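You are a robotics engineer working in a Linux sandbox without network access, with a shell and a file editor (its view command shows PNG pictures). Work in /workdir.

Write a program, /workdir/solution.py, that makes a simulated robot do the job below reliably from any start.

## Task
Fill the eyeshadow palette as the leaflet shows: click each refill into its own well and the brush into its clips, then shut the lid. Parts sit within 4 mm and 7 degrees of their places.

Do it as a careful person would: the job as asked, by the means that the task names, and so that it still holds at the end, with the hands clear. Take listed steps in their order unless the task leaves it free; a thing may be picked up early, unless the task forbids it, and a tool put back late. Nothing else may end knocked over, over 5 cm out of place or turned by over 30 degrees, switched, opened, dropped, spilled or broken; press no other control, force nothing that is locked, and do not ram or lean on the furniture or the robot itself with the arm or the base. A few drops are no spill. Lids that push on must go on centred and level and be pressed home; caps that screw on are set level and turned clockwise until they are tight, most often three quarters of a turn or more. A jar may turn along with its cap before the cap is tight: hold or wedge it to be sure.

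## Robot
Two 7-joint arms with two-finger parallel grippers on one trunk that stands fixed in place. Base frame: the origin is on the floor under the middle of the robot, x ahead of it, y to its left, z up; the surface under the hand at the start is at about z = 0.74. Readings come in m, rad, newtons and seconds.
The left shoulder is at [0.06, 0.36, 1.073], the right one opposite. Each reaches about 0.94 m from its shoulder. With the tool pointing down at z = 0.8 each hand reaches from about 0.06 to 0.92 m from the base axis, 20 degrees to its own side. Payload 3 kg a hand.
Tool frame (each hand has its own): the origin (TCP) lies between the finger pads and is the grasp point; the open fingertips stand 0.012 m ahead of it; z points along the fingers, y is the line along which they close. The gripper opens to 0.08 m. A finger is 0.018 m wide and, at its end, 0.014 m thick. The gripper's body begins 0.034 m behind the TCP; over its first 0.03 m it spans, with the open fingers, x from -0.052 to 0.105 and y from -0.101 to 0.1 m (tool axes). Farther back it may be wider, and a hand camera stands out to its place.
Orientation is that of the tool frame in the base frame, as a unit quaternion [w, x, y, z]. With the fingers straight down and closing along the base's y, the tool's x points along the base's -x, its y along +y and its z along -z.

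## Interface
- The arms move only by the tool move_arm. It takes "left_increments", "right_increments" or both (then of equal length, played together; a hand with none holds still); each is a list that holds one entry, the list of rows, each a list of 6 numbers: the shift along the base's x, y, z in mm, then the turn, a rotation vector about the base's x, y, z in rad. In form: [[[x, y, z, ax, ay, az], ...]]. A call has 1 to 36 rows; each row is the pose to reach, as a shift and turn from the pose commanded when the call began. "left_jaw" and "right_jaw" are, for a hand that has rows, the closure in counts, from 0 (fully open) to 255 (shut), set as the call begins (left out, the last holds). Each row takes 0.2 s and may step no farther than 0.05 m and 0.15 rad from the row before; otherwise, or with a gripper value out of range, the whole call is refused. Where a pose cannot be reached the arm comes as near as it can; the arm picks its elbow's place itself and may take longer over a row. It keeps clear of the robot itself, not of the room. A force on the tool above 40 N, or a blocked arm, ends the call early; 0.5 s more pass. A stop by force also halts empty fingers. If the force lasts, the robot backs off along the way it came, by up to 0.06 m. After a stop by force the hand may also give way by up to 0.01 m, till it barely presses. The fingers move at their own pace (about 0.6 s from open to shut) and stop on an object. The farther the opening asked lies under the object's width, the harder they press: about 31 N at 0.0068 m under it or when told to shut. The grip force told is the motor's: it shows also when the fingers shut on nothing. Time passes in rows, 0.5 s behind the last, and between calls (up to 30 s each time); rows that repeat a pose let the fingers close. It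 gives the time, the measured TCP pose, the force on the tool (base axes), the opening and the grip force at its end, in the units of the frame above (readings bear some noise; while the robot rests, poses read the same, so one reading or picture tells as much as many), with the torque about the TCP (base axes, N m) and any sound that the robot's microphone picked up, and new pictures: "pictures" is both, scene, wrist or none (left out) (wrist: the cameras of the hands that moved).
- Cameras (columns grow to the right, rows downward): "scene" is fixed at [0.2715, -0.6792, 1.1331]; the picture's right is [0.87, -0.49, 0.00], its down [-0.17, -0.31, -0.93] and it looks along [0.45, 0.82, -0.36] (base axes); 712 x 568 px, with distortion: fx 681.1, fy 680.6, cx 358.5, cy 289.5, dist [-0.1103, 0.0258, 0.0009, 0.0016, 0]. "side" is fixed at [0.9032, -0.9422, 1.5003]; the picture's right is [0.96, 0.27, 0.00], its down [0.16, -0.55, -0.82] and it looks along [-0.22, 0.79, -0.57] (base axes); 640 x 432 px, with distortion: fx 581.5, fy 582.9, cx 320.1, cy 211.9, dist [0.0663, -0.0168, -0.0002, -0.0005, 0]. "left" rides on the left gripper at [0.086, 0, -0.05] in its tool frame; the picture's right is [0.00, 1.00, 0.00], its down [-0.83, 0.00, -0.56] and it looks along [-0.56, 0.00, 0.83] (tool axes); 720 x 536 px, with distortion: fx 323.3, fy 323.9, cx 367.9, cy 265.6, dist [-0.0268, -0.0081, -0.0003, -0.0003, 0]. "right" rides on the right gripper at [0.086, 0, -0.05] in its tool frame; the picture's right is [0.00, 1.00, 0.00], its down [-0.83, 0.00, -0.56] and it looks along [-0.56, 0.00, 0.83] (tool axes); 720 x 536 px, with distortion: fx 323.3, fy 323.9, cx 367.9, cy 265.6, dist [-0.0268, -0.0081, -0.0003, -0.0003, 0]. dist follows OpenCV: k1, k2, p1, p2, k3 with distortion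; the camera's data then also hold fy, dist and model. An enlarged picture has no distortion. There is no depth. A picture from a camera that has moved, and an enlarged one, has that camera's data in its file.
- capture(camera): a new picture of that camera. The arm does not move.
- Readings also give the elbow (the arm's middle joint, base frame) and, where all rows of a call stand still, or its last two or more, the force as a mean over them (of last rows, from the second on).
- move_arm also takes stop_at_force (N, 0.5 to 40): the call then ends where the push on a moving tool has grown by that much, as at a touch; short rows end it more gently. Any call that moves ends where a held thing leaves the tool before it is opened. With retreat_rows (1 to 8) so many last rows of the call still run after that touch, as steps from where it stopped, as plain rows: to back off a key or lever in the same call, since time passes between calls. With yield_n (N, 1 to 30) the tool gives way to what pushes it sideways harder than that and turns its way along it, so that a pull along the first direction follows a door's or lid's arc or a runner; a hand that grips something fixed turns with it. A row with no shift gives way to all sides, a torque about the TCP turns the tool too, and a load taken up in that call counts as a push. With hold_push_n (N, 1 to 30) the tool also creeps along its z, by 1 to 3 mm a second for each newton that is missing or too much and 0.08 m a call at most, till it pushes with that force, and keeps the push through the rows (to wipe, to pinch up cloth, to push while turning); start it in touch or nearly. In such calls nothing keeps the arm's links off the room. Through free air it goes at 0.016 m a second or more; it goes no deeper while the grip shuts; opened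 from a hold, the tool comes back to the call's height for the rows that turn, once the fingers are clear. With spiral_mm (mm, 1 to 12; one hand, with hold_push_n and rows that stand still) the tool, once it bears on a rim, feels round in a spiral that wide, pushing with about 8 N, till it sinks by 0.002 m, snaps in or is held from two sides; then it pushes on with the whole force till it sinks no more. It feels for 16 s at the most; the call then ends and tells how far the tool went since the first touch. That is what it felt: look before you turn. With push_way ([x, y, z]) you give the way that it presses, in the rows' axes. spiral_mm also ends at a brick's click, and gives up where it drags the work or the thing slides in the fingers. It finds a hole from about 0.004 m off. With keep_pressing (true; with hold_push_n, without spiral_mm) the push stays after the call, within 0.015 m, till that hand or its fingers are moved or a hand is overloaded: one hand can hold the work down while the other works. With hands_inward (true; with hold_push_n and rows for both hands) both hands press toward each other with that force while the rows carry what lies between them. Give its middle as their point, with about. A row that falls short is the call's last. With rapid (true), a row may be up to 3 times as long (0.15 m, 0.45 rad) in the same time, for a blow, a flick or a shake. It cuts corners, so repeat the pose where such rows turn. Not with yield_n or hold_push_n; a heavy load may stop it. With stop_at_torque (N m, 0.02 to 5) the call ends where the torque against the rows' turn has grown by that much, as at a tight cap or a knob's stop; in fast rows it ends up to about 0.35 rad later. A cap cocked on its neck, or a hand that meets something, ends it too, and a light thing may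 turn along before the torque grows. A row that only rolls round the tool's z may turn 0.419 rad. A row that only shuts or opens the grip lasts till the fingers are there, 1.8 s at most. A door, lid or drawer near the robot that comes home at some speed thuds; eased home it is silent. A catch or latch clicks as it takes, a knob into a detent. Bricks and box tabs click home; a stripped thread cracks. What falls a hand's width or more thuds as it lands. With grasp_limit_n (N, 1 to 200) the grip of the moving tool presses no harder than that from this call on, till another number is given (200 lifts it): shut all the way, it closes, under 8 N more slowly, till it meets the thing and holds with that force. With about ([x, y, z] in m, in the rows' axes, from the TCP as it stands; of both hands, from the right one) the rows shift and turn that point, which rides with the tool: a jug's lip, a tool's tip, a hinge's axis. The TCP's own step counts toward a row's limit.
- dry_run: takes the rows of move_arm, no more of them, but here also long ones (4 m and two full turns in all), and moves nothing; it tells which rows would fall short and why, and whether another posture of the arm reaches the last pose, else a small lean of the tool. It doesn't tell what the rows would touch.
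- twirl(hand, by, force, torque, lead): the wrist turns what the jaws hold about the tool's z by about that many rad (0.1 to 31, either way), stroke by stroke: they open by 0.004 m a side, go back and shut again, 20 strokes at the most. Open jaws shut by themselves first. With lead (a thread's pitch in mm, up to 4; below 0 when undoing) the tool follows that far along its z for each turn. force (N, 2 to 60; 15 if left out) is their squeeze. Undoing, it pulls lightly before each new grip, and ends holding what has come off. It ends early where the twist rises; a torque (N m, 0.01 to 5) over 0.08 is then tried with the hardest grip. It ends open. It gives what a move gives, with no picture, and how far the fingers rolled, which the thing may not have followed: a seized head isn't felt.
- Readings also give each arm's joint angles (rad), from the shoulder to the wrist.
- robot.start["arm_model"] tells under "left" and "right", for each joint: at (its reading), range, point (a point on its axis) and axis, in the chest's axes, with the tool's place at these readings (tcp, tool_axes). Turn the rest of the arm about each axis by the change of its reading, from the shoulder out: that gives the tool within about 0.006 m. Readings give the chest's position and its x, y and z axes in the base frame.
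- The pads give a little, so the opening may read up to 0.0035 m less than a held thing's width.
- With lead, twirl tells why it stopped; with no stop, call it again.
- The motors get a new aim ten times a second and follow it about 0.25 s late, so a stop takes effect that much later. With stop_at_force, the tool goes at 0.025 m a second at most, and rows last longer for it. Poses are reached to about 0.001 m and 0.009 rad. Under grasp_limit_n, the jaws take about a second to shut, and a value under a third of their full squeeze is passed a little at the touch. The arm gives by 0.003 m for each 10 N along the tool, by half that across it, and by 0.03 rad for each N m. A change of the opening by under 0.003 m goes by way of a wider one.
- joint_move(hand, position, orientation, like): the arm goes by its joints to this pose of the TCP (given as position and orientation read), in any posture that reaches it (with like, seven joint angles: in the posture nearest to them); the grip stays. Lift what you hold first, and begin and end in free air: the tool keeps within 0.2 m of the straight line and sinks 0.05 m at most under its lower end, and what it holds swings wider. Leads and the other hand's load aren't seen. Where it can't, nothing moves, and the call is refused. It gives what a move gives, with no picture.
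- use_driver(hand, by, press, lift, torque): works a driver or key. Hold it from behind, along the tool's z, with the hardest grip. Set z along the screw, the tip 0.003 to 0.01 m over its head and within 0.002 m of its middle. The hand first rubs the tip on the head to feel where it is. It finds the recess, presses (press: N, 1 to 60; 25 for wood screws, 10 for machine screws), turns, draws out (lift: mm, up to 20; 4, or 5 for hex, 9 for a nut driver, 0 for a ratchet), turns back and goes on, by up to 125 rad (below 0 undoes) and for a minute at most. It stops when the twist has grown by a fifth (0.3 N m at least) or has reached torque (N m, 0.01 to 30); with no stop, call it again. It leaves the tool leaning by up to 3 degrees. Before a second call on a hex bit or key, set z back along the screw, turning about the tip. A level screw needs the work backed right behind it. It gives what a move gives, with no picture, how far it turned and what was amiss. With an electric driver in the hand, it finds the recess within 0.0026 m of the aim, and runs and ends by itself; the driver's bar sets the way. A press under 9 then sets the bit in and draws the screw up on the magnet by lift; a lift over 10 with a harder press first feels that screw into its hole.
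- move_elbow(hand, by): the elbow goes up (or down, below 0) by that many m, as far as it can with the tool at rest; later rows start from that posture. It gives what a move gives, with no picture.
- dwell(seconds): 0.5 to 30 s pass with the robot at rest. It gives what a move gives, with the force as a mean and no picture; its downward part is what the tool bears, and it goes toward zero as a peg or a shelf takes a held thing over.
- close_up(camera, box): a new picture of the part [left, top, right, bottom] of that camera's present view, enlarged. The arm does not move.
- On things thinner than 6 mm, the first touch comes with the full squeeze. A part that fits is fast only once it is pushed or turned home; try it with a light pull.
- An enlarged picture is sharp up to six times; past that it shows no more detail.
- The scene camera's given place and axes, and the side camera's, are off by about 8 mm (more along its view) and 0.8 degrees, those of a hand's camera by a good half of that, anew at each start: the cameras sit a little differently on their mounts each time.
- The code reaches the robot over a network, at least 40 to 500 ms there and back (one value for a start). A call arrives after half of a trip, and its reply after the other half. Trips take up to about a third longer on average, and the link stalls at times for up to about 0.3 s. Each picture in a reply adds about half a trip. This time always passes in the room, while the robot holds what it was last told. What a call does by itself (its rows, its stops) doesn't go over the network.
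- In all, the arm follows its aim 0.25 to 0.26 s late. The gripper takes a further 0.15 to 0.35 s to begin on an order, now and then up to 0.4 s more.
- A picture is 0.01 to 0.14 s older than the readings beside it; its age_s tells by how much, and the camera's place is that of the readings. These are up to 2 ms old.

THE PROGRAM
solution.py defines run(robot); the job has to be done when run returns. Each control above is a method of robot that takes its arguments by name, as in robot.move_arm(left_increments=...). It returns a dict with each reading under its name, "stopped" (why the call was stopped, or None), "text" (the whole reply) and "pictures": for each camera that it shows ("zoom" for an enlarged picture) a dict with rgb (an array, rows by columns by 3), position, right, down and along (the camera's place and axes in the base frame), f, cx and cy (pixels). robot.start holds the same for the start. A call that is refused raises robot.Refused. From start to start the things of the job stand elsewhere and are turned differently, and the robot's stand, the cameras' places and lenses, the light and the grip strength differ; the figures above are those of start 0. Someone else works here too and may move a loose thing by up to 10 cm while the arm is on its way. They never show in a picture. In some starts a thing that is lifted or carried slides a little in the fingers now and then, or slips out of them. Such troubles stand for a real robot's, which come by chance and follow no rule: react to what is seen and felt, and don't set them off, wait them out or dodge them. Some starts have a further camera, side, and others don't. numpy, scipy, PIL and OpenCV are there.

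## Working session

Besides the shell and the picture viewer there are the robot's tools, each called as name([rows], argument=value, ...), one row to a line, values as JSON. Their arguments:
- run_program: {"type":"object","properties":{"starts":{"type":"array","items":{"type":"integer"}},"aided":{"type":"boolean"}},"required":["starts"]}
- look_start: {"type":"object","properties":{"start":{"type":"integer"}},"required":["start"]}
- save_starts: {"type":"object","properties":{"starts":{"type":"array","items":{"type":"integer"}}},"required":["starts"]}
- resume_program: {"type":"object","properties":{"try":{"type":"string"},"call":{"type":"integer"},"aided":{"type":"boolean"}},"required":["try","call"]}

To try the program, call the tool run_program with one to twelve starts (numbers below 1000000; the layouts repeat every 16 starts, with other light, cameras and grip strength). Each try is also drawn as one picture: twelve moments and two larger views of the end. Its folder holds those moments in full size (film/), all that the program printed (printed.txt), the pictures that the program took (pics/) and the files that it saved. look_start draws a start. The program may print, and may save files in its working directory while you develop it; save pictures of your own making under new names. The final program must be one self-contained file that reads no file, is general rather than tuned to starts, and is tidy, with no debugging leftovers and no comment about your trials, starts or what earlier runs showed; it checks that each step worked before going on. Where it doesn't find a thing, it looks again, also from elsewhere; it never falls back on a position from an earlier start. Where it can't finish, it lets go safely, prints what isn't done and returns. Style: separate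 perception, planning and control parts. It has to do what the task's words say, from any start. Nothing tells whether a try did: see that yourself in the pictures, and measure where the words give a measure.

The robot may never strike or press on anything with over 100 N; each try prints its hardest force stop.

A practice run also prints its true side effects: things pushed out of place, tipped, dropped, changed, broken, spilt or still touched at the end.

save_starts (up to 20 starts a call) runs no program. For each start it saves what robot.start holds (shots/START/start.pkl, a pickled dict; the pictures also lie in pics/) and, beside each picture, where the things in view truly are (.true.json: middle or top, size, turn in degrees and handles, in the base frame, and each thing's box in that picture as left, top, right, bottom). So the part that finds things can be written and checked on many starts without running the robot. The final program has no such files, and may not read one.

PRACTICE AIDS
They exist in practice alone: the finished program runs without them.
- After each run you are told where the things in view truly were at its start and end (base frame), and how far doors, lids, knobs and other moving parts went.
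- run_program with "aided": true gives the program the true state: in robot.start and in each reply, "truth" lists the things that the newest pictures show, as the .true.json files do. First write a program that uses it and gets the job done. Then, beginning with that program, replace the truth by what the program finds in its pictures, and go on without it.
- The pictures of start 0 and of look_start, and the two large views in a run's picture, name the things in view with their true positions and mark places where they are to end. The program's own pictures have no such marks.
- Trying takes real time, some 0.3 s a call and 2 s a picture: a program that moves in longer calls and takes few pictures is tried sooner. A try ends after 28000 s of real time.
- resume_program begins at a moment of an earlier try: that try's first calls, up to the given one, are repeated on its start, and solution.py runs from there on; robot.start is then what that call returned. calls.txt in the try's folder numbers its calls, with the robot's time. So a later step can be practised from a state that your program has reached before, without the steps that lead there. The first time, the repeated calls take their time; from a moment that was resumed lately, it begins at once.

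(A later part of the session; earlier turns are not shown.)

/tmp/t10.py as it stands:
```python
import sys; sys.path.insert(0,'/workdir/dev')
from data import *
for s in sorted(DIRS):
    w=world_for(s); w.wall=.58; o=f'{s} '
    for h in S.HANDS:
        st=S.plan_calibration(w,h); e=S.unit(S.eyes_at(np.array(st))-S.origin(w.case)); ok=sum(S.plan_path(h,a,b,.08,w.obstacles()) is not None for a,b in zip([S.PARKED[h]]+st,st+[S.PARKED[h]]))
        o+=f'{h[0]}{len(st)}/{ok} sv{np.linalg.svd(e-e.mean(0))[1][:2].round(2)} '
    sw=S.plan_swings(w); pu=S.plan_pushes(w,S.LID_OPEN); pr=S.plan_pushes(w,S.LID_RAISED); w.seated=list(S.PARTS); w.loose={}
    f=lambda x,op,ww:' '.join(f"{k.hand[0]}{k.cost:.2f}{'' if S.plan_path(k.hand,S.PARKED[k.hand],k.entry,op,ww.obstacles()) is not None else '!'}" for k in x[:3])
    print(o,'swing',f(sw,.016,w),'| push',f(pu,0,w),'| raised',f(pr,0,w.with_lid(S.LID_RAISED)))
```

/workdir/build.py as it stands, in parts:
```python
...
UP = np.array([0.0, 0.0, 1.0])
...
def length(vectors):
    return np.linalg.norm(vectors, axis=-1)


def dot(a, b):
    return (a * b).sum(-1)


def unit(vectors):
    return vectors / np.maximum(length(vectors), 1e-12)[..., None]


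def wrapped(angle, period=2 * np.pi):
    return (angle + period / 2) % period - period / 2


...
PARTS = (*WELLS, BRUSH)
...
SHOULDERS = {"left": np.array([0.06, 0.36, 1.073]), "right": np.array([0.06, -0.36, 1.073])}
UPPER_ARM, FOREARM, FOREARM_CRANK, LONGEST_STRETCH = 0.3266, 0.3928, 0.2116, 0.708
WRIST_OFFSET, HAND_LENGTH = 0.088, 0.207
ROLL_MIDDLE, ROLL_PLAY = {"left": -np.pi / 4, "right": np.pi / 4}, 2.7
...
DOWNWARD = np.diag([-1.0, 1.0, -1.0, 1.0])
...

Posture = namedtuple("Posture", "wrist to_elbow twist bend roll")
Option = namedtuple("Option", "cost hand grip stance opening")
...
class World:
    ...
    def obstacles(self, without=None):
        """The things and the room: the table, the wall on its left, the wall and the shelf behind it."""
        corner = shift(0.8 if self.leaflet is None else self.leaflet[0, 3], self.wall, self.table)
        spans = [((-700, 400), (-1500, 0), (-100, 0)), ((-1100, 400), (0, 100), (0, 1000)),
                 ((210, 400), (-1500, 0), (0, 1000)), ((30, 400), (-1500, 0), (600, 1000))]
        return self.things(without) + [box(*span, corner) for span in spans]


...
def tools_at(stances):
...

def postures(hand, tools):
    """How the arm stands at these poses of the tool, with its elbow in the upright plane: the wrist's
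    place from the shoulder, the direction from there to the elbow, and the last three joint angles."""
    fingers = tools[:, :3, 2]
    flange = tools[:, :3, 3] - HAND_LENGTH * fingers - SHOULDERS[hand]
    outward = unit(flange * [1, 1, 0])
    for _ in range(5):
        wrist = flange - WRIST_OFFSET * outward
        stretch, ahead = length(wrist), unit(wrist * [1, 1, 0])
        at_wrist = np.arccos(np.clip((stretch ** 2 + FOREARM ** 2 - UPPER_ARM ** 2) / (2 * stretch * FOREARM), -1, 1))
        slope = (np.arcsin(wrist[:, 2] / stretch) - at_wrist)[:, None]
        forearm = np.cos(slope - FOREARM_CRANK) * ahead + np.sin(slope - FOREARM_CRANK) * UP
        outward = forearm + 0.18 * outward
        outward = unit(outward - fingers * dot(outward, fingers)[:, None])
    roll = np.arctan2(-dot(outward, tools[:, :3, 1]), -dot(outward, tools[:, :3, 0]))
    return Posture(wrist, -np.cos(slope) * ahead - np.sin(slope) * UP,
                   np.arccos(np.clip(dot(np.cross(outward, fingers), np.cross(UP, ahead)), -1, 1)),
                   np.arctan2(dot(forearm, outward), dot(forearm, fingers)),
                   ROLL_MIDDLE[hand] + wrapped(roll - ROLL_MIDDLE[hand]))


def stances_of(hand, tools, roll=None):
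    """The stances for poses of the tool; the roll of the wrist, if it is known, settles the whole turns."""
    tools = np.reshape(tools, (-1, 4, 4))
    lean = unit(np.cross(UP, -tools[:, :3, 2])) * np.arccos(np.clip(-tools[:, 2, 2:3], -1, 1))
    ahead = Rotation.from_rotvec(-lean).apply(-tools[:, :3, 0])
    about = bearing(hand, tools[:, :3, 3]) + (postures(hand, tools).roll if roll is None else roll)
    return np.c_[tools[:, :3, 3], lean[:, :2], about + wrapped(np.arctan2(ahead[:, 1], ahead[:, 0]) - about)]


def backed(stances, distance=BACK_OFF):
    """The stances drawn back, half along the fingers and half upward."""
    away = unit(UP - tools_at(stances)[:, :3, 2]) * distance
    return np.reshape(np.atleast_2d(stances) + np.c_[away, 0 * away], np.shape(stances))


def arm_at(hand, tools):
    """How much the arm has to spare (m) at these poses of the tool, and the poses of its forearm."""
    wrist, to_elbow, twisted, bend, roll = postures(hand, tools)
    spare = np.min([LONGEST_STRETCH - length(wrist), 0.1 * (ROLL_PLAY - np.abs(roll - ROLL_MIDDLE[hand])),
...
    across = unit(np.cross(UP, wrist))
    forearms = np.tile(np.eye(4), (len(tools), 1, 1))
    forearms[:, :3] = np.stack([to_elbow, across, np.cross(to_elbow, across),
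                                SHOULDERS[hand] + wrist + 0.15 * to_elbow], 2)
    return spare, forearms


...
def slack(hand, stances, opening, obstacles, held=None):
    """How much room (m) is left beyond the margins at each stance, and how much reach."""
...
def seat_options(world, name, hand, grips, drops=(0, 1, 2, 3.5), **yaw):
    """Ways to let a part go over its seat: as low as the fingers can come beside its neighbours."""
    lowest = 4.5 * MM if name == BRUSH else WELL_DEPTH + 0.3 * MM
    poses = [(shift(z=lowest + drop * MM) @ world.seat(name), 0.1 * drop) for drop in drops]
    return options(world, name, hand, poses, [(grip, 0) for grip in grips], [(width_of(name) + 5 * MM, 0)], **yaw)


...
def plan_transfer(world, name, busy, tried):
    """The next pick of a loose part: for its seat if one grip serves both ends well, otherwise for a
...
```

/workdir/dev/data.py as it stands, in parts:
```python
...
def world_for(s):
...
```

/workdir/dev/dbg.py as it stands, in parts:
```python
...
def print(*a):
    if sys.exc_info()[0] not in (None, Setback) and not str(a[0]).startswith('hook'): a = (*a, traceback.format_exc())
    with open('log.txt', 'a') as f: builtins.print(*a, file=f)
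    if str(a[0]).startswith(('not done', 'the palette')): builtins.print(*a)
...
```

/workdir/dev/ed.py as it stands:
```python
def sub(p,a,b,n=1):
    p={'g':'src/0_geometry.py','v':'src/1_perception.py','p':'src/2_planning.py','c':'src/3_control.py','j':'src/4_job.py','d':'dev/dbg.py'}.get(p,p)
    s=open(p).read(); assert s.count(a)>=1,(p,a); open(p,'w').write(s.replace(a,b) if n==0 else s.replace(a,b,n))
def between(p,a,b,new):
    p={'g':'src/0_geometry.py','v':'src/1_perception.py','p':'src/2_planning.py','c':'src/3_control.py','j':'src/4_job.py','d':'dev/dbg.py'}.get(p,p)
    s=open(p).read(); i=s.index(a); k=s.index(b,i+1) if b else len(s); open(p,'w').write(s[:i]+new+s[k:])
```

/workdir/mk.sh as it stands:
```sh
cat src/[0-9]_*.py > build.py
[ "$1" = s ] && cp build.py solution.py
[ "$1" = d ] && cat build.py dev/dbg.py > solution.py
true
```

```bash
cd /workdir && export OMP_NUM_THREADS=1; (python3 /tmp/t9.py > /tmp/new.txt &  python3 /tmp/t9o.py > /tmp/old.txt; wait); paste -d'\n' /tmp/old.txt /tmp/new.txt | sed -E 's/SHOVE\(([lr] c[0-9.]+)[^)]*\)/SHOVE(\1)/g' | cut -c1-260
```

```text
16  pur:l(p-8 c0.5) pin:r(p16 c1.0) cre:l(p-0 c0.4) tea:r(p-0 c0.2) bro:l(p-0 c0.5) ora:l(p-0 c0.4) bru:r(p-0 c0.9) 3
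16  pur:l(p-8 c0.5) pin:r(p16 c1.0) cre:l(p-0 c0.4) tea:r(p-0 c0.2) bro:l(p-0 c0.5) ora:l(p-0 c0.4) bru:r(p-0 c0.9) 3
17  pur:l(p-0 c0.4) pin:r(p-0 c0.5) cre:l(p-0 c0.4) tea:r(p-0 c0.2) bro:l(p-0 c0.4) ora:l(p-0 c0.4) bru:l(p-0 c0.7) 2
17  pur:r(p-0 c0.4) pin:r(p-0 c0.5) cre:l(p-0 c0.4) tea:r(p-0 c0.2) bro:l(p-0 c0.4) ora:l(p-0 c0.4) bru:l(p-0 c0.7) 2
18  pur:l(p-0 c0.5) pin:l(p-0 c0.4) cre:LID l(p-0 c0.2)h0.90>z1.0 l(p-0 c0.4) tea:r(p-0 c0.2) bro:l(p-0 c0.6) ora:l(p-0 c0.4) bru:l(p-0 c0.7) 7
18  pur:l(p8 c1.0) pin:l(p-0 c0.4) cre:LID l(p-0 c0.2)h0.90>z1.0 l(p-0 c0.4) tea:r(p-0 c0.2) bro:l(p16 c0.9) ora:l(p-0 c0.4) bru:l(p-0 c0.7) 7
19  pur:l(p-16 c0.7) pin:r(p-8 c0.9) cre:l(p-0 c0.4) tea:l(p-0 c0.2) bro:SHOVE(l c4.7)SHOVE(l c1.4)l(p-0 c0.4) ora:l(p24 c1.3) bru:LID l(p-0 c1.8)h0.90>z1.0 l(p-0 c0.7) 7
19  pur:l(p40 c1.4) pin:r(p-8 c0.9) cre:l(p-0 c0.4) tea:l(p-0 c0.2) bro:SHOVE(l c4.9)SHOVE(l c1.5)l(p-0 c0.4) ora:l(p24 c1.3) bru:LID l(p-0 c1.8)h0.90>z1.0 l(p-0 c0.7) 13
20  pur:l(p-0 c0.2) pin:l(p-0 c0.4)h0.90 cre:l(p-0 c0.6) tea:r(p-0 c0.2)h0.90 bro:l(p-0 c0.4) ora:l(p-0 c0.4) bru:SHOVE(r c1.4)r(p-0 c0.7)h0.90 4
20  pur:l(p-0 c0.2) pin:l(p-0 c0.4)h0.90 cre:l(p-0 c0.6) tea:r(p-0 c0.2)h0.90 bro:l(p-0 c0.4) ora:l(p-0 c0.5) bru:SHOVE(r c1.4)r(p-0 c0.7)h0.90 4
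21  pur:r(p-0 c0.2)P8 pin:r(p-0 c0.4) cre:l(p-0 c0.4) tea:r(p-0 c0.2) bro:l(p-0 c0.4) ora:l(p-0 c0.4) bru:r(p-0 c0.7) 3
21  pur:r(p-0 c0.2)P8 pin:r(p-0 c0.4) cre:l(p-0 c0.4) tea:r(p-0 c0.2) bro:l(p-0 c0.4) ora:l(p-0 c0.4) bru:r(p-0 c0.7) 3
22  pur:l(p-0 c0.2) pin:r(p-0 c0.4) cre:l(p-0 c0.4) tea:r(p-0 c0.2) bro:l(p-0 c0.4) ora:l(p-0 c0.4) bru:r(p-0 c0.7) 2
22  pur:l(p-0 c0.2) pin:r(p-0 c0.4) cre:l(p-0 c0.4) tea:r(p-0 c0.2) bro:l(p-0 c0.4) ora:l(p-0 c0.4) bru:r(p-0 c0.7) 3
23  pur:l(p16 c1.1) pin:r(p-0 c0.4)P8 cre:LID l(p-0 c0.2)>z1.0 r(p-0 c0.4) tea:r(p-0 c0.2) bro:l(p-0 c0.4)h0.85 ora:l(p-0 c0.4)h0.90 bru:l(p-0 c0.8) 7
23  pur:l(p16 c1.1)P8 pin:r(p-0 c0.4)P8 cre:LID l(p-0 c0.2)>z1.0 r(p-0 c0.4) tea:r(p-0 c0.2) bro:l(p-0 c0.4)h0.85 ora:l(p-0 c0.4)h0.90 bru:l(p-0 c0.8) 7
24  pur:l(p-0 c0.2) pin:r(p8 c0.7) cre:l(p-0 c0.4) tea:l(p40 c1.3) bro:l(p40 c1.6)h0.90 ora:l(p-0 c0.4) bru:l(p-0 c0.9) 9
24  pur:l(p-0 c0.2) pin:r(p8 c0.7) cre:l(p-0 c0.4) tea:l(p-16 c1.4)h0.85 bro:r(p40 c1.6)h0.90 ora:l(p-0 c0.4) bru:l(p-0 c0.9) 9
25  pur:l(p-8 c0.4)P8 pin:l(p-0 c0.4) cre:l(p-0 c0.4) tea:r(p-0 c0.2) bro:l(p-0 c0.4) ora:l(p-8 c0.8) bru:r(p-0 c0.7) 2
25  pur:l(p-8 c0.4)P8 pin:l(p-0 c0.4) cre:l(p-0 c0.4) tea:r(p-0 c0.2) bro:l(p-0 c0.4) ora:l(p-8 c0.8) bru:r(p-0 c0.7) 2
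26  pur:l(p-0 c0.4) pin:r(p-8 c0.8) cre:l(p-0 c0.4) tea:r(p-0 c0.2) bro:l(p-0 c0.5) ora:l(p-0 c0.6) bru:r(p-0 c0.7) 2
26  pur:r(p-0 c0.4) pin:r(p-8 c1.0) cre:l(p-0 c0.4) tea:r(p-0 c0.2) bro:l(p-0 c0.5) ora:l(p-0 c0.6) bru:r(p-0 c0.7) 2
27  pur:l(p-0 c0.2) pin:l(p-0 c0.4) cre:l(p-0 c0.4) tea:r(p-0 c0.5)h0.90 bro:l(p-0 c0.4) ora:l(p-0 c0.4) bru:r(p-0 c0.6) 2
27  pur:l(p-0 c0.2) pin:l(p-0 c0.4) cre:l(p-0 c0.4) tea:l(p-0 c0.8)h0.90 bro:r(p-0 c0.4) ora:l(p-0 c0.4) bru:r(p-0 c0.6) 3
28  pur:l(p-8 c0.5) pin:l(p-0 c0.5)h0.85 cre:l(p-0 c0.4) tea:r(p-0 c0.2)h0.85 bro:l(p-0 c0.4) ora:l(p32 c1.4) bru:l(p-0 c0.6) 7
28  pur:l(p-8 c0.5) pin:l(p-0 c0.5)h0.85 cre:l(p-0 c0.4) tea:r(p-0 c0.2)h0.85 bro:l(p-0 c0.6) ora:l(p32 c1.4) bru:l(p-0 c0.6) 7
29  pur:l(p-0 c0.2) pin:r(p-0 c0.2)h0.90>z1.0 l(p-0 c0.4) cre:l(p32 c1.5)P11 tea:r(p8 c0.5)h0.90 bro:SHOVE(l c2.1)l(p-0 c1.0) ora:l(p-0 c0.5) bru:r(p-16 c1.7)h0.85 5
29  pur:l(p-0 c0.2) pin:r(p-0 c0.2)h0.90>z1.0 l(p-0 c0.4) cre:l(p24 c1.5)P11 tea:r(p8 c0.5)h0.90 bro:SHOVE(l c2.3)l(p-0 c1.0) ora:l(p-0 c0.5) bru:r(p-16 c1.7)h0.85 6
30  pur:l(p-0 c0.2) pin:r(p16 c1.3) cre:l(p-0 c0.4) tea:r(p-0 c0.2)h0.85 bro:l(p-0 c0.4) ora:l(p-0 c0.4) bru:SHOVE(l c1.2)l(p-0 c0.7) 6
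30  pur:l(p-0 c0.2) pin:r(p16 c1.3) cre:l(p-0 c0.4) tea:r(p-0 c0.2)h0.85 bro:l(p-0 c0.4) ora:l(p-0 c0.4) bru:SHOVE(l c1.2)l(p-0 c0.7) 6
31  pur:l(p16 c0.8)h0.90 pin:r(p-8 c0.6)P8 cre:l(p-0 c0.2)h0.85>z1.0 r(p-0 c0.4) tea:l(p-0 c0.3) bro:l(p-0 c0.4)h0.90 ora:SHOVE(l c1.2)l(p-0 c0.4)h0.90 bru:r(p-0 c0.7) 4
31  pur:l(p16 c0.8)h0.90 pin:r(p-8 c0.6)P8 cre:l(p-0 c0.2)h0.85>z1.0 r(p-0 c0.4) tea:l(p-0 c0.3) bro:l(p-8 c0.6)h0.90 ora:SHOVE(l c1.2)l(p-0 c0.4)h0.90 bru:r(p-0 c0.7) 4
```

```bash
cd /workdir && sed -i 's/"right": np.pi \/ 4}, 2.7$/"right": np.pi \/ 4}, 2.75/' src/2_planning.py && sh mk.sh && grep -n "ROLL_PLAY =" build.py; export OMP_NUM_THREADS=1; python3 /tmp/t9.py 18 19 27 31 26 28 | sed -E 's/SHOVE\(([lr] c[0-9.]+)[^)]*\)/SHOVE(\1)/g' | cut -c1-260; cat dev/lg.sh; cat /tmp/a.py
```

```text
863:ROLL_MIDDLE, ROLL_PLAY = {"left": -np.pi / 4, "right": np.pi / 4}, 2.75
18  pur:l(p8 c1.0) pin:l(p-0 c0.4) cre:LID l(p-0 c0.2)h0.90>z1.0 l(p-0 c0.4) tea:r(p-0 c0.2) bro:l(p16 c0.9) ora:l(p-0 c0.4) bru:l(p-0 c0.7) 7
19  pur:l(p40 c1.4) pin:r(p-8 c0.9) cre:l(p-0 c0.4) tea:l(p-0 c0.2) bro:SHOVE(l c4.9)SHOVE(l c1.5)l(p-0 c0.4) ora:l(p24 c1.3) bru:LID l(p-0 c1.8)h0.90>z1.0 l(p-0 c0.7) 9
27  pur:l(p-0 c0.2) pin:l(p-0 c0.4) cre:l(p-0 c0.4) tea:l(p-0 c0.8)h0.90 bro:r(p-0 c0.4) ora:l(p-0 c0.4) bru:r(p-0 c0.6) 3
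31  pur:l(p16 c0.8)h0.90 pin:r(p-8 c0.6)P8 cre:l(p-0 c0.2)h0.85>z1.0 r(p-0 c0.4) tea:l(p-0 c0.3) bro:l(p-8 c0.6)h0.90 ora:SHOVE(l c1.2)l(p-0 c0.4)h0.90 bru:r(p-0 c0.7) 4
26  pur:r(p-0 c0.4) pin:r(p-8 c1.0) cre:l(p-0 c0.4) tea:r(p-0 c0.2) bro:l(p-0 c0.5) ora:l(p-0 c0.6) bru:r(p-0 c0.7) 2
28  pur:l(p-8 c0.5) pin:l(p-0 c0.5)h0.85 cre:l(p-0 c0.4) tea:r(p-0 c0.2)h0.85 bro:l(p-0 c0.6) ora:l(p32 c1.4) bru:l(p-0 c0.6) 6
# sh dev/lg.sh RUNPREFIX : setbacks and outcome of each try
for d in runs/$1*; do echo "== $d $(grep -c '^done' $d/log.txt) done; $(tail -1 $d/printed.txt | cut -c1-120)"; grep -n -E "^setback|Traceback|Error|note|blocked" $d/log.txt | cut -c1-150 | head -${2:-12}; done
import sys; sys.path.insert(0,'/workdir/dev')
from data import *
ims=[]
for r,n in [a.split(':') for a in sys.argv[1:]]:
    v,w,d=dview(f'/workdir/runs/{r}/v{int(n):03d}.pkl'); im=draw(v,[],None,.55,1.4); cv2.putText(im,f'{r} {n}',(3,16),0,.55,(0,255,255),1); ims.append(im)
tile(ims,4)
```

```bash
cd /workdir && cat > /tmp/t12.py <<'E'
import sys; sys.path.insert(0,'/workdir/dev')
from data import *
import importlib.util
sp=importlib.util.spec_from_file_location('old','/tmp/old/build.py'); O=importlib.util.module_from_spec(sp); sp.loader.exec_module(O)
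for s,n in ((18,'purple'),(19,'purple'),(18,'brown'),(27,'teal')):
    w=world_for(s); w.wall=.6
    for m in S.PARTS[:S.PARTS.index(n)]: w.loose.pop(m); w.seated.append(m)
    k=O.plan_transfer(w,n,'left',[]).pick; e=O.seat_options(w,n,k.hand,[k.grip])[0]
    for k,op in ((k,k.opening),(e,e.opening)):
        st=np.array([k.stance,S.backed(k.stance)]); T=S.tools_at(st); p=S.postures(k.hand,T)
        print(s,n,k.hand,round(k.cost,2),k.stance,'stretch',S.length(p.wrist),'tw',p.twist,'bend',p.bend,'roll',p.roll,S.slack(k.hand,st,op,w.obstacles(n)),O.slack(k.hand,st,op,w.obstacles(n)))
E
OMP_NUM_THREADS=1 python3 /tmp/t12.py
```

```text
18 purple left 0.54 [ 0.588  0.36   0.765  0.053 -0.283 -1.572] stretch [0.444 0.414] tw [1.124 0.832] bend [0.012 0.027] roll [-0.596 -0.858] (array([-1., -1.]), array([-0.008, -0.006])) (array([0.002, 0.014]), array([0.2, 0.2]))
18 purple left 0.0 [ 0.62   0.127  0.775  0.    -0.     0.838] stretch [0.526 0.521] tw [0. 0.] bend [0.517 0.573] roll [1.232 1.232] (array([0.008, 0.014]), array([0.052, 0.059])) (array([0.008, 0.014]), array([0.072, 0.072]))
19 purple left 0.68 [ 0.656  0.534  0.759  0.266 -0.083  1.268] stretch [0.529 0.518] tw [0.645 0.59 ] bend [0.391 0.429] roll [1.571 1.525] (array([-0.033, -0.024]), array([0.037, 0.042])) (array([0.004, 0.013]), array([0.082, 0.083]))
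19 purple left 0.14 [ 0.632  0.111  0.773 -0.005 -0.279 -0.017] stretch [0.508 0.495] tw [0.525 0.45 ] bend [0.192 0.23 ] roll [0.859 0.795] (array([0.004, 0.014]), array([0.013, 0.018])) (array([0.004, 0.014]), array([0.149, 0.149]))
18 brown left 0.58 [ 0.576  0.434  0.766  0.077 -0.363  0.229] stretch [0.476 0.441] tw [1.868 1.573] bend [-0.042 -0.044] roll [1.784 1.479] (array([-1., -1.]), array([-0.015, -0.015])) (array([0.009, 0.014]), array([0.184, 0.184]))
18 brown left 0.22 [ 0.555  0.121  0.776  0.    -0.     0.838] stretch [0.47  0.465] tw [0. 0.] bend [0.411 0.475] roll [1.288 1.288] (array([0.   , 0.014]), array([0.04 , 0.047])) (array([0.   , 0.014]), array([0.067, 0.067]))
27 teal right 0.48 [ 0.602 -0.256  0.765  0.003 -0.371  0.712] stretch [0.479 0.45 ] tw [1.51  1.286] bend [0.009 0.013] roll [-0.83  -0.613] (array([-1., -1.]), array([-0.008, -0.008])) (array([0.002, 0.014]), array([0.241, 0.241]))
27 teal right 0.0 [ 0.507  0.067  0.773  0.    -0.     1.361] stretch [0.538 0.533] tw [0. 0.] bend [0.539 0.593] roll [0.599 0.599] (array([0.007, 0.014]), array([0.055, 0.062])) (array([0.007, 0.014]), array([0.17 , 0.175]))
```

```bash
cd /workdir && python3 - <<'E'
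import sys; sys.path.insert(0,'/workdir/dev')
from ed import *
between('p','def postures(hand, tools):','def stances_of','''def postures(hand, tools):
    """How the arm stands at these poses of the tool, with its elbow in the upright plane: the wrist's place
    from the shoulder, the direction from there to the elbow, the forearm's twist and the hand's roll.
    The forearm does not twist for a hand that is nearly in line with it."""
    fingers = tools[:, :3, 2]
    flange = tools[:, :3, 3] - HAND_LENGTH * fingers - SHOULDERS[hand]
    outward = unit(flange * [1, 1, 0])
    for _ in range(5):
        wrist = flange - WRIST_OFFSET * outward
        stretch, ahead = length(wrist), unit(wrist * [1, 1, 0])
        at_wrist = np.arccos(np.clip((stretch ** 2 + FOREARM ** 2 - UPPER_ARM ** 2) / (2 * stretch * FOREARM), -1, 1))
        slope = (np.arcsin(wrist[:, 2] / stretch) - at_wrist)[:, None]
        forearm = np.cos(slope - FOREARM_CRANK) * ahead + np.sin(slope - FOREARM_CRANK) * UP
        outward = forearm + 0.18 * outward
        outward = unit(outward - fingers * dot(outward, fingers)[:, None])
    untwisted = unit(np.cross(fingers, np.cross(UP, ahead)))
    outward = np.where(dot(forearm, outward)[:, None] > 0.18, outward, untwisted)
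    roll = np.arctan2(-dot(outward, tools[:, :3, 1]), -dot(outward, tools[:, :3, 0]))
    return Posture(wrist, -np.cos(slope) * ahead - np.sin(slope) * UP, np.arccos(np.clip(dot(outward, untwisted), -1, 1)),
                   ROLL_MIDDLE[hand] + wrapped(roll - ROLL_MIDDLE[hand]))


''')
sub('p','MOST_TWIST, LEAST_BEND = 2.5, 0.08          # of the forearm about its length, and of the hand from the forearm','MOST_TWIST = 2.5')
sub('p','"wrist to_elbow twist bend roll"','"wrist to_elbow twist roll"')
sub('p','twisted, bend, roll = postures','twisted, roll = postures')
sub('p','0.1 * (MOST_TWIST - twisted), 0.12 * (bend - LEAST_BEND)], 0)','0.1 * (MOST_TWIST - twisted)], 0)')
E
sh mk.sh; export OMP_NUM_THREADS=1; python3 -c "
import build as S,numpy as np
print(S.postures('left',S.tools_at([.58,.36,.77,0,-.28,0.3])),S.postures('left',S.tools_at([.58,.36,.77,0,.28,0.3])))"
(python3 /tmp/t9.py > /tmp/new.txt & python3 /tmp/t10.py; wait);  diff <(sed -E 's/ [0-9]+$//' /tmp/old.txt) <(sed -E 's/ [0-9]+$//' /tmp/new.txt) | grep '^[<>]' | sort -s -k2,2 | sed -E 's/SHOVE\(([lr] c[0-9.]+)[^)]*\)/SHOVE(\1)/g' | cut -c1-260
```

```text
Posture(wrist=array([[ 3.78221502e-01,  6.54108777e-17, -1.28380821e-01]]), to_elbow=array([[-3.83747379e-01, -6.63665411e-17,  9.23438113e-01]]), twist=array([0.]), roll=array([0.3])) Posture(wrist=array([[ 4.92632741e-01, -5.66290433e-19, -7.97422272e-02]]), to_elbow=array([[-6.42531046e-01,  7.38601303e-19,  7.66259652e-01]]), twist=array([0.]), roll=array([0.3]))
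16 l6/7 sv[0.99 0.74] r6/7 sv[1.09 0.96]  swing l0.09 l0.09 l0.09 | push l0.00 l0.00 r0.00 | raised l0.00 l0.00 r0.00
17 l6/7 sv[1.   0.66] r6/7 sv[0.99 0.74]  swing l0.09 r0.09 r0.09 | push  | raised r0.00 r0.00 r0.10
18 l6/7 sv[1.05 0.96] r6/7 sv[1.   0.66]  swing l0.09 l0.09 l0.09 | push l0.00 l0.00 l0.15 | raised l0.00 l0.00 l0.10
19 l6/7 sv[1.05 0.96] r6/7 sv[1.11 0.57]  swing l0.09 r0.09 r0.09 | push l0.00 l0.00 l0.15 | raised l0.00 l0.00 l0.10
20 l6/7 sv[1.   0.66] r6/7 sv[1.11 0.57]  swing l0.09 l0.09 l0.09 | push l0.00 r0.03 l0.15 | raised l0.00 r0.03 l0.10
21 l6/7 sv[1.11 0.57] r6/7 sv[1.12 0.82]  swing l0.09 l0.09 r0.11 | push  | raised r0.00 r0.00 r0.10
22 l6/7 sv[1.05 0.96] r6/7 sv[1.06 0.62]  swing l0.09 l0.09 l0.09 | push l0.00 l0.00 r0.00 | raised l0.00 l0.00 r0.00
23 l6/7 sv[1.05 0.96] r6/7 sv[1.11 0.57]  swing l0.09 l0.09 r0.09 | push l0.00 l0.15 l0.15 | raised l0.00 r0.01 l0.10
24 l6/7 sv[0.99 0.74] r5/6 sv[0.76 0.54]  swing l0.38 l0.38 | push l0.00 l0.00 l0.15 | raised l0.00 l0.00 l0.10
25 l6/7 sv[1.11 0.57] r6/7 sv[1.11 0.57]  swing r0.09 l0.24 l0.51 | push  | raised l0.29 l0.29 l0.32
26 l6/7 sv[0.99 0.74] r6/7 sv[1.12 0.82]  swing l0.09 l0.09 r0.09 | push  | raised l0.00 l0.00 r0.00
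27 l6/7 sv[1.05 0.96] r6/7 sv[1.05 0.96]  swing l0.09 l0.09 l0.09 | push l0.00 r0.00 l0.15 | raised l0.00 r0.00 l0.10
28 l6/7 sv[1.1  0.97] r5/6 sv[0.87 0.38]  swing l0.09 l0.09 l0.09 | push l0.00 l0.15 l0.15 | raised l0.00 l0.10 l0.10
29 l6/7 sv[1.11 0.57] r6/7 sv[1.   0.66]  swing l0.09 l0.09 r0.09 | push r0.00 r0.15 r0.15 | raised r0.00 r0.10 r0.10
30 l6/7 sv[1.05 0.96] r6/7 sv[0.99 0.74]  swing l0.09 l0.09 l0.09 | push l0.00 r0.00 l0.15 | raised l0.00 r0.00 l0.04
31 l6/7 sv[1.   0.66] r6/7 sv[1.23 0.48]  swing r0.09 r0.09 r0.09 | push l0.00 l0.15 l0.15 | raised l0.00 l0.10 l0.10
< 18  pur:l(p-0 c0.5) pin:l(p-0 c0.4) cre:LID l(p-0 c0.2)h0.90>z1.0 l(p-0 c0.4) tea:r(p-0 c0.2) bro:l(p-0 c0.6) ora:l(p-0 c0.4) bru:l(p-0 c0.7)
> 18  pur:l(p-0 c0.5) pin:l(p-0 c0.4) cre:LID l(p-0 c0.2)h0.90>z1.0 l(p-0 c0.4) tea:r(p-0 c0.2) bro:l(p8 c0.7) ora:l(p-0 c0.4) bru:l(p-0 c0.7)
< 19  pur:l(p-16 c0.7) pin:r(p-8 c0.9) cre:l(p-0 c0.4) tea:l(p-0 c0.2) bro:SHOVE(l c4.7)SHOVE(l c1.4)l(p-0 c0.4) ora:l(p24 c1.3) bru:LID l(p-0 c1.8)h0.90>z1.0 l(p-0 c0.7)
> 19  pur:l(p40 c1.4) pin:r(p-8 c0.9) cre:l(p-0 c0.4) tea:l(p-0 c0.2) bro:SHOVE(l c4.9)SHOVE(l c1.5)l(p-0 c0.4) ora:l(p24 c1.3) bru:LID l(p-0 c1.8)h0.90>z1.0 l(p-0 c0.7)
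< 24  pur:l(p-0 c0.2) pin:r(p8 c0.7) cre:l(p-0 c0.4) tea:l(p40 c1.3) bro:l(p40 c1.6)h0.90 ora:l(p-0 c0.4) bru:l(p-0 c0.9)
> 24  pur:l(p-0 c0.2) pin:r(p8 c0.7) cre:l(p-0 c0.4) tea:l(p-16 c1.3)h0.85 bro:r(p40 c1.6)h0.90 ora:l(p-0 c0.4) bru:l(p-0 c0.9)
< 29  pur:l(p-0 c0.2) pin:r(p-0 c0.2)h0.90>z1.0 l(p-0 c0.4) cre:l(p32 c1.5)P11 tea:r(p8 c0.5)h0.90 bro:SHOVE(l c2.1)l(p-0 c1.0) ora:l(p-0 c0.5) bru:r(p-16 c1.7)h0.85
> 29  pur:l(p-0 c0.2) pin:r(p-0 c0.2)h0.90>z1.0 l(p-0 c0.4) cre:l(p24 c1.5)P11 tea:r(p8 c0.5)h0.90 bro:SHOVE(l c2.2)l(p-0 c1.0) ora:l(p-0 c0.5) bru:r(p-16 c1.7)h0.85
< 30  pur:l(p-0 c0.2) pin:r(p16 c1.3) cre:l(p-0 c0.4) tea:r(p-0 c0.2)h0.85 bro:l(p-0 c0.4) ora:l(p-0 c0.4) bru:SHOVE(l c1.2)l(p-0 c0.7)
> 30  pur:l(p-0 c0.2) pin:r(p-8 c1.0)h0.85 cre:l(p-0 c0.4) tea:r(p-0 c0.2)h0.85 bro:l(p-0 c0.4) ora:l(p-0 c0.4) bru:SHOVE(l c1.2)l(p-0 c0.7)
```

```bash
cd /workdir && sh mk.sh d && python3 -c "import solution"
```

```text
(no output)
```

run_program(starts=[49,50,51,53,55,56,57,58,61,63], aided=true)

```text
start 49: the program ran to its end; ended at 440 s after 238 calls; force stops 0; side effects: none; picture: runs/023_start49/film.png
truly, at the start (base frame, m): palette case middle [0.649, -0.025, 0.751], turned -90.0 degrees; cream eyeshadow refill middle [0.491, 0.053, 0.747], turned -9.0 degrees; pink eyeshadow refill middle [0.749, -0.155, 0.756], turned 42.0 degrees; purple eyeshadow refill middle [0.589, 0.224, 0.753], turned -6.0 degrees; orange eyeshadow refill middle [0.781, 0.357, 0.747], turned -99.0 degrees; brown eyeshadow refill middle [0.676, 0.388, 0.747], turned -176.0 degrees; teal eyeshadow refill middle [0.7, -0.274, 0.756], turned -63.0 degrees; eyeshadow brush middle [0.541, -0.209, 0.745], turned -49.0 degrees; refill board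 middle [0.673, 0.255, 0.744], turned -90.0 degrees; brush board middle [0.691, -0.219, 0.75], turned -92.0 degrees; palette lid middle [0.756, -0.025, 0.797], turned to 125.0 degrees (shut 0.0, open 125.0)
truly, at the end (base frame, m): palette case middle [0.654, -0.026, 0.751], turned -90.0 degrees; cream eyeshadow refill middle [0.687, 0.018, 0.756], turned 0.0 degrees; pink eyeshadow refill middle [0.687, -0.026, 0.756], turned 0.0 degrees; purple eyeshadow refill middle [0.687, -0.07, 0.756], turned 1.0 degrees; orange eyeshadow refill middle [0.639, 0.018, 0.756], turned -89.0 degrees; brown eyeshadow refill middle [0.639, -0.026, 0.756], turned -180.0 degrees; teal eyeshadow refill middle [0.639, -0.07, 0.756], turned -90.0 degrees; eyeshadow brush middle [0.609, -0.026, 0.761], turned -90.0 degrees
truly, parts that move: palette lid turns from 0 (shut) to 125 (open) degrees: 125 at the start, -0 to 125 on the way, -0 at the end
the palette is filled and shut

start 50: the program ran to its end; ended at 598 s after 266 calls; force stops 0; side effects: none; picture: runs/023_start50/film.png
truly, at the start (base frame, m): palette case middle [0.565, 0.132, 0.751], turned -42.0 degrees; cream eyeshadow refill middle [0.734, 0.131, 0.747], turned -56.0 degrees; pink eyeshadow refill middle [0.718, 0.046, 0.747], turned -42.0 degrees; purple eyeshadow refill middle [0.592, 0.361, 0.752], turned 91.0 degrees; orange eyeshadow refill middle [0.668, 0.433, 0.756], turned 2.0 degrees; brown eyeshadow refill middle [0.581, 0.435, 0.752], turned 103.0 degrees; teal eyeshadow refill middle [0.751, -0.205, 0.756], turned -26.0 degrees; eyeshadow brush middle [0.553, -0.12, 0.745], turned -125.0 degrees; brush board middle [0.707, -0.111, 0.75], turned -95.0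 degrees; palette lid middle [0.637, 0.212, 0.797], turned to 125.0 degrees (shut 0.0, open 125.0); refill board middle [0.679, 0.391, 0.744], turned -79.0 degrees; palette leaflet middle [0.91, 0.104, 0.873], turned -88.0 degrees
truly, at the end (base frame, m): palette case middle [0.564, 0.132, 0.751], turned -42.0 degrees; cream eyeshadow refill middle [0.554, 0.186, 0.756], turned -42.0 degrees; pink eyeshadow refill middle [0.586, 0.156, 0.756], turned -42.0 degrees; purple eyeshadow refill middle [0.619, 0.127, 0.756], turned -132.0 degrees; orange eyeshadow refill middle [0.521, 0.15, 0.756], turned -42.0 degrees; brown eyeshadow refill middle [0.554, 0.121, 0.756], turned 138.0 degrees; teal eyeshadow refill middle [0.587, 0.091, 0.756], turned -42.0 degrees; eyeshadow brush middle [0.534, 0.098, 0.761], turned -42.0 degrees; refill board middle [0.679, 0.391, 0.744], turned -79.0 degrees
truly, parts that move: palette lid turns from 0 (shut) to 125 (open) degrees: 125 at the start, -0 to 125 on the way, -0 at the end; pink gift box right lid wing turns from 90 (shut) to 0 (open) degrees: 0 at the start, 0 to 0 on the way, 0 at the end
the palette is filled and shut

start 51: the program ran to its end; ended at 317 s after 153 calls; force stops 0; side effects: none; picture: runs/023_start51/film.png
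truly, at the start (base frame, m): palette case middle [0.603, 0.156, 0.751], turned -91.0 degrees; cream eyeshadow refill middle [0.568, 0.272, 0.747], turned 159.0 degrees; pink eyeshadow refill middle [0.826, -0.161, 0.747], turned -101.0 degrees; purple eyeshadow refill middle [0.657, 0.537, 0.747], turned -17.0 degrees; orange eyeshadow refill middle [0.657, 0.28, 0.747], turned -116.0 degrees; brown eyeshadow refill middle [0.913, 0.4, 0.747], turned -93.0 degrees; teal eyeshadow refill middle [0.664, -0.057, 0.756], turned -88.0 degrees; eyeshadow brush middle [0.73, 0.074, 0.745], turned 178.0 degrees; palette lid middle [0.711, 0.154, 0.797], turned to 125.0 degrees (shut 0.0, open 125.0); refill board middle [0.673, 0.405, 0.744], turned -90.0 degrees; brush board middle [0.661, -0.044, 0.75], turned -99.0 degrees; palette leaflet middle [0.914, 0.144, 0.873], turned -90.0 degrees
truly, at the end (base frame, m): palette case middle [0.603, 0.156, 0.751], turned -91.0 degrees; cream eyeshadow refill middle [0.637, 0.199, 0.756], turned 179.0 degrees; pink eyeshadow refill middle [0.636, 0.155, 0.756], turned 180.0 degrees; purple eyeshadow refill middle [0.636, 0.111, 0.756], turned -91.0 degrees; orange eyeshadow refill middle [0.657, 0.28, 0.747], turned -116.0 degrees; brown eyeshadow refill middle [0.913, 0.4, 0.747], turned -93.0 degrees; teal eyeshadow refill middle [0.588, 0.112, 0.756], turned -91.0 degrees; eyeshadow brush middle [0.73, 0.074, 0.745], turned 178.0 degrees; refill board middle [0.673, 0.405, 0.744], turned -90.0 degrees
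truly, parts that move: palette lid turns from 0 (shut) to 125 (open) degrees: 125 at the start, 125 to 125 on the way, 125 at the end
not done: putting in the brown, putting in the orange, putting in the brush, shutting the lid

start 53: the program ran to its end; ended at 489 s after 231 calls; force stops 0; side effects: none; picture: runs/023_start53/film.png
truly, at the start (base frame, m): palette case middle [0.661, -0.056, 0.751], turned -82.0 degrees; cream eyeshadow refill middle [0.695, 0.189, 0.756], turned -74.0 degrees; pink eyeshadow refill middle [0.544, -0.307, 0.747], turned 83.0 degrees; purple eyeshadow refill middle [0.639, 0.073, 0.747], turned -9.0 degrees; orange eyeshadow refill middle [0.683, 0.336, 0.747], turned 109.0 degrees; brown eyeshadow refill middle [0.601, 0.215, 0.747], turned 96.0 degrees; teal eyeshadow refill middle [0.688, -0.398, 0.747], turned -22.0 degrees; eyeshadow brush middle [0.725, -0.286, 0.754], turned 4.0 degrees; refill board middle [0.695, 0.211, 0.744], turned -87.0 degrees; palette lid middle [0.768, -0.041, 0.797], turned to 125.0 degrees (shut 0.0, open 125.0); palette leaflet middle [0.9, 0.064, 0.873], turned -91.0 degrees; brush board middle [0.663, -0.26, 0.75], turned -87.0 degrees
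truly, at the end (base frame, m): palette case middle [0.661, -0.056, 0.751], turned -81.0 degrees; cream eyeshadow refill middle [0.687, -0.008, 0.756], turned -81.0 degrees; pink eyeshadow refill middle [0.694, -0.051, 0.756], turned 98.0 degrees; purple eyeshadow refill middle [0.7, -0.095, 0.756], turned -82.0 degrees; orange eyeshadow refill middle [0.64, -0.015, 0.756], turned 99.0 degrees; brown eyeshadow refill middle [0.646, -0.059, 0.756], turned 99.0 degrees; teal eyeshadow refill middle [0.653, -0.102, 0.756], turned -82.0 degrees; eyeshadow brush middle [0.617, -0.063, 0.761], turned -81.0 degrees
truly, parts that move: palette lid turns from 0 (shut) to 125 (open) degrees: 125 at the start, -0 to 125 on the way, -0 at the end
the palette is filled and shut

start 55: the program ran to its end; ended at 637 s after 310 calls; force stops 0; side effects: none; picture: runs/023_start55/film.png
truly, at the start (base frame, m): palette case middle [0.631, 0.095, 0.751], turned 15.0 degrees; cream eyeshadow refill middle [0.539, 0.235, 0.747], turned -55.0 degrees; pink eyeshadow refill middle [0.729, -0.233, 0.747], turned 43.0 degrees; purple eyeshadow refill middle [0.758, 0.178, 0.747], turned 81.0 degrees; orange eyeshadow refill middle [0.654, 0.322, 0.756], turned -108.0 degrees; brown eyeshadow refill middle [0.82, 0.349, 0.747], turned -126.0 degrees; teal eyeshadow refill middle [0.736, -0.035, 0.747], turned -161.0 degrees; eyeshadow brush middle [0.574, -0.211, 0.754], turned -161.0 degrees; palette lid middle [0.603, 0.199, 0.797], turned to 125.0 degrees (shut 0.0, open 125.0); brush board middle [0.579, -0.139, 0.75], turned -74.0 degrees; refill board middle [0.675, 0.342, 0.744], turned -90.0 degrees
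truly, at the end (base frame, m): palette case middle [0.63, 0.095, 0.751], turned 15.0 degrees; cream eyeshadow refill middle [0.579, 0.115, 0.756], turned 15.0 degrees; pink eyeshadow refill middle [0.621, 0.127, 0.756], turned 15.0 degrees; purple eyeshadow refill middle [0.664, 0.138, 0.756], turned -165.0 degrees; orange eyeshadow refill middle [0.591, 0.069, 0.756], turned -75.0 degrees; brown eyeshadow refill middle [0.634, 0.08, 0.756], turned -75.0 degrees; teal eyeshadow refill middle [0.676, 0.092, 0.756], turned -75.0 degrees; eyeshadow brush middle [0.642, 0.051, 0.761], turned -165.0 degrees; refill board middle [0.675, 0.342, 0.744], turned -90.0 degrees
truly, parts that move: palette lid turns from 0 (shut) to 125 (open) degrees: 125 at the start, -0 to 125 on the way, -0 at the end
the palette is filled and shut

start 56: the program ran to its end; ended at 550 s after 267 calls; force stops 0; side effects: none; picture: runs/023_start56/film.png
truly, at the start (base frame, m): palette case middle [0.68, 0.078, 0.751], turned 99.0 degrees; cream eyeshadow refill middle [0.732, 0.424, 0.756], turned 73.0 degrees; pink eyeshadow refill middle [0.751, -0.191, 0.753], turned -90.0 degrees; purple eyeshadow refill middle [0.565, 0.336, 0.747], turned -77.0 degrees; orange eyeshadow refill middle [0.757, 0.261, 0.756], turned 127.0 degrees; brown eyeshadow refill middle [0.561, 0.155, 0.747], turned -113.0 degrees; teal eyeshadow refill middle [0.61, -0.064, 0.753], turned 83.0 degrees; eyeshadow brush middle [0.591, -0.203, 0.754], turned -14.0 degrees; palette lid middle [0.574, 0.06, 0.797], turned to 125.0 degrees (shut 0.0, open 125.0); refill board middle [0.696, 0.327, 0.744], turned -90.0 degrees; brush board middle [0.672, -0.152, 0.75], turned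 -104.0 degrees; palette leaflet middle [0.908, 0.038, 0.873], turned -93.0 degrees
truly, at the end (base frame, m): palette case middle [0.68, 0.078, 0.751], turned 99.0 degrees; cream eyeshadow refill middle [0.655, 0.029, 0.756], turned 9.0 degrees; pink eyeshadow refill middle [0.648, 0.072, 0.756], turned -81.0 degrees; purple eyeshadow refill middle [0.64, 0.116, 0.756], turned -80.0 degrees; orange eyeshadow refill middle [0.702, 0.037, 0.756], turned 100.0 degrees; brown eyeshadow refill middle [0.695, 0.08, 0.756], turned -80.0 degrees; teal eyeshadow refill middle [0.688, 0.124, 0.756], turned -171.0 degrees; eyeshadow brush middle [0.725, 0.085, 0.761], turned -80.0 degrees
truly, parts that move: palette lid turns from 0 (shut) to 125 (open) degrees: 125 at the start, -0 to 125 on the way, -0 at the end
the palette is filled and shut

start 57: the program ran to its end; ended at 512 s after 232 calls; force stops 0; side effects: none; picture: runs/023_start57/film.png
truly, at the start (base frame, m): palette case middle [0.708, 0.015, 0.751], turned -91.0 degrees; cream eyeshadow refill middle [0.594, -0.147, 0.747], turned -134.0 degrees; pink eyeshadow refill middle [0.511, -0.129, 0.747], turned 79.0 degrees; purple eyeshadow refill middle [0.706, 0.333, 0.756], turned 156.0 degrees; orange eyeshadow refill middle [0.759, 0.145, 0.752], turned -48.0 degrees; brown eyeshadow refill middle [0.597, 0.084, 0.747], turned -10.0 degrees; teal eyeshadow refill middle [0.697, -0.167, 0.756], turned 11.0 degrees; eyeshadow brush middle [0.74, -0.294, 0.754], turned 98.0 degrees; refill board middle [0.704, 0.258, 0.744], turned -112.0 degrees; brush board middle [0.737, -0.262, 0.75], turned -92.0 degrees; palette lid middle [0.816, 0.013, 0.797], turned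 to 125.0 degrees (shut 0.0, open 125.0); palette leaflet middle [0.94, 0.124, 0.873], turned -95.0 degrees
truly, at the end (base frame, m): palette case middle [0.713, 0.016, 0.751], turned -92.0 degrees; cream eyeshadow refill middle [0.748, 0.059, 0.756], turned -92.0 degrees; pink eyeshadow refill middle [0.746, 0.015, 0.756], turned 88.0 degrees; purple eyeshadow refill middle [0.745, -0.029, 0.756], turned 178.0 degrees; orange eyeshadow refill middle [0.7, 0.06, 0.756], turned -92.0 degrees; brown eyeshadow refill middle [0.698, 0.016, 0.756], turned -2.0 degrees; teal eyeshadow refill middle [0.697, -0.028, 0.756], turned -2.0 degrees; eyeshadow brush middle [0.668, 0.017, 0.761], turned 88.0 degrees
truly, parts that move: palette lid turns from 0 (shut) to 125 (open) degrees: 125 at the start, -0 to 125 on the way, -0 at the end
the palette is filled and shut

start 58: the program ran to its end; ended at 471 s after 236 calls; force stops 0; side effects: none; picture: runs/023_start58/film.png
truly, at the start (base frame, m): palette case middle [0.63, -0.009, 0.751], turned -88.0 degrees; cream eyeshadow refill middle [0.601, 0.294, 0.747], turned -93.0 degrees; pink eyeshadow refill middle [0.575, -0.255, 0.747], turned 125.0 degrees; purple eyeshadow refill middle [0.592, 0.2, 0.752], turned 71.0 degrees; orange eyeshadow refill middle [0.767, 0.294, 0.755], turned -169.0 degrees; brown eyeshadow refill middle [0.704, 0.323, 0.752], turned -41.0 degrees; teal eyeshadow refill middle [0.768, -0.191, 0.747], turned 100.0 degrees; eyeshadow brush middle [0.679, -0.116, 0.745], turned -178.0 degrees; refill board middle [0.685, 0.209, 0.744], turned -104.0 degrees; palette lid middle [0.738, -0.006, 0.797], turned to 125.0 degrees (shut 0.0, open 125.0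); brush board middle [0.673, -0.265, 0.75], turned -90.0 degrees; palette leaflet middle [0.902, -0.065, 0.873], turned -89.0 degrees
truly, at the end (base frame, m): palette case middle [0.63, -0.008, 0.751], turned -89.0 degrees; cream eyeshadow refill middle [0.662, 0.036, 0.756], turned -89.0 degrees; pink eyeshadow refill middle [0.663, -0.008, 0.756], turned 91.0 degrees; purple eyeshadow refill middle [0.664, -0.052, 0.756], turned 91.0 degrees; orange eyeshadow refill middle [0.614, 0.035, 0.756], turned -178.0 degrees; brown eyeshadow refill middle [0.615, -0.009, 0.756], turned 1.0 degrees; teal eyeshadow refill middle [0.616, -0.053, 0.756], turned 92.0 degrees; eyeshadow brush middle [0.585, -0.009, 0.761], turned -89.0 degrees
truly, parts that move: palette lid turns from 0 (shut) to 125 (open) degrees: 125 at the start, -0 to 125 on the way, -0 at the end
the palette is filled and shut

start 61: the program ran to its end; ended at 728 s after 311 calls; force stops 0; side effects: none; picture: runs/023_start61/film.png
truly, at the start (base frame, m): palette case middle [0.682, -0.038, 0.751], turned 174.0 degrees; cream eyeshadow refill middle [0.869, 0.097, 0.747], turned -82.0 degrees; pink eyeshadow refill middle [0.773, -0.248, 0.756], turned -170.0 degrees; purple eyeshadow refill middle [0.688, 0.163, 0.756], turned -68.0 degrees; orange eyeshadow refill middle [0.827, 0.324, 0.747], turned 127.0 degrees; brown eyeshadow refill middle [0.858, 0.036, 0.747], turned 52.0 degrees; teal eyeshadow refill middle [0.848, -0.38, 0.756], turned 45.0 degrees; eyeshadow brush middle [0.877, -0.206, 0.748], turned -125.0 degrees; refill board middle [0.721, 0.178, 0.744], turned -90.0 degrees; palette lid middle [0.67, -0.145, 0.797], turned to 125.0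 degrees (shut 0.0, open 125.0); brush board middle [0.777, -0.305, 0.75], turned -80.0 degrees
truly, at the end (base frame, m): palette case middle [0.682, -0.038, 0.751], turned 174.0 degrees; cream eyeshadow refill middle [0.722, -0.075, 0.756], turned -96.0 degrees; pink eyeshadow refill middle [0.678, -0.071, 0.756], turned 174.0 degrees; purple eyeshadow refill middle [0.635, -0.066, 0.756], turned -96.0 degrees; orange eyeshadow refill middle [0.727, -0.028, 0.756], turned 84.0 degrees; brown eyeshadow refill middle [0.684, -0.023, 0.756], turned -6.0 degrees; teal eyeshadow refill middle [0.64, -0.018, 0.756], turned -6.0 degrees; eyeshadow brush middle [0.687, 0.007, 0.761], turned 174.0 degrees
truly, parts that move: palette lid turns from 0 (shut) to 125 (open) degrees: 125 at the start, -0 to 125 on the way, -0 at the end; pink gift box right side turns from 90 (shut) to 0 (open) degrees: -0 at the start, -0 to -0 on the way, -0 at the end; pink gift box right back ear turns from 90 (shut) to 0 (open) degrees: 0 at the start, 0 to 0 on the way, 0 at the end
the palette is filled and shut

start 63: the program ran to its end; ended at 563 s after 272 calls; force stops 0; side effects: none; picture: runs/023_start63/film.png
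truly, at the start (base frame, m): palette case middle [0.706, 0.085, 0.751], turned 18.0 degrees; cream eyeshadow refill middle [0.72, 0.389, 0.756], turned -9.0 degrees; pink eyeshadow refill middle [0.763, -0.17, 0.756], turned -51.0 degrees; purple eyeshadow refill middle [0.627, 0.403, 0.756], turned 123.0 degrees; orange eyeshadow refill middle [0.781, 0.242, 0.747], turned 91.0 degrees; brown eyeshadow refill middle [0.456, 0.356, 0.747], turned 2.0 degrees; teal eyeshadow refill middle [0.564, -0.122, 0.747], turned 159.0 degrees; eyeshadow brush middle [0.668, -0.242, 0.754], turned 148.0 degrees; palette lid middle [0.673, 0.187, 0.797], turned to 125.0 degrees (shut 0.0, open 125.0); refill board middle [0.672, 0.304, 0.744], turned -90.0 degrees; brush board middle [0.713, -0.179, 0.75], turned -86.0 degrees; palette leaflet middle [0.919, 0.114, 0.873], turned -89.0 degrees
truly, at the end (base frame, m): palette case middle [0.706, 0.085, 0.751], turned 18.0 degrees; cream eyeshadow refill middle [0.654, 0.103, 0.756], turned 18.0 degrees; pink eyeshadow refill middle [0.696, 0.116, 0.756], turned -73.0 degrees; purple eyeshadow refill middle [0.738, 0.13, 0.756], turned 107.0 degrees; orange eyeshadow refill middle [0.668, 0.057, 0.756], turned 108.0 degrees; brown eyeshadow refill middle [0.71, 0.071, 0.756], turned 18.0 degrees; teal eyeshadow refill middle [0.752, 0.084, 0.756], turned -162.0 degrees; eyeshadow brush middle [0.719, 0.042, 0.761], turned -162.0 degrees
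truly, parts that move: palette lid turns from 0 (shut) to 125 (open) degrees: 125 at the start, -0 to 125 on the way, -0 at the end
the palette is filled and shut
```

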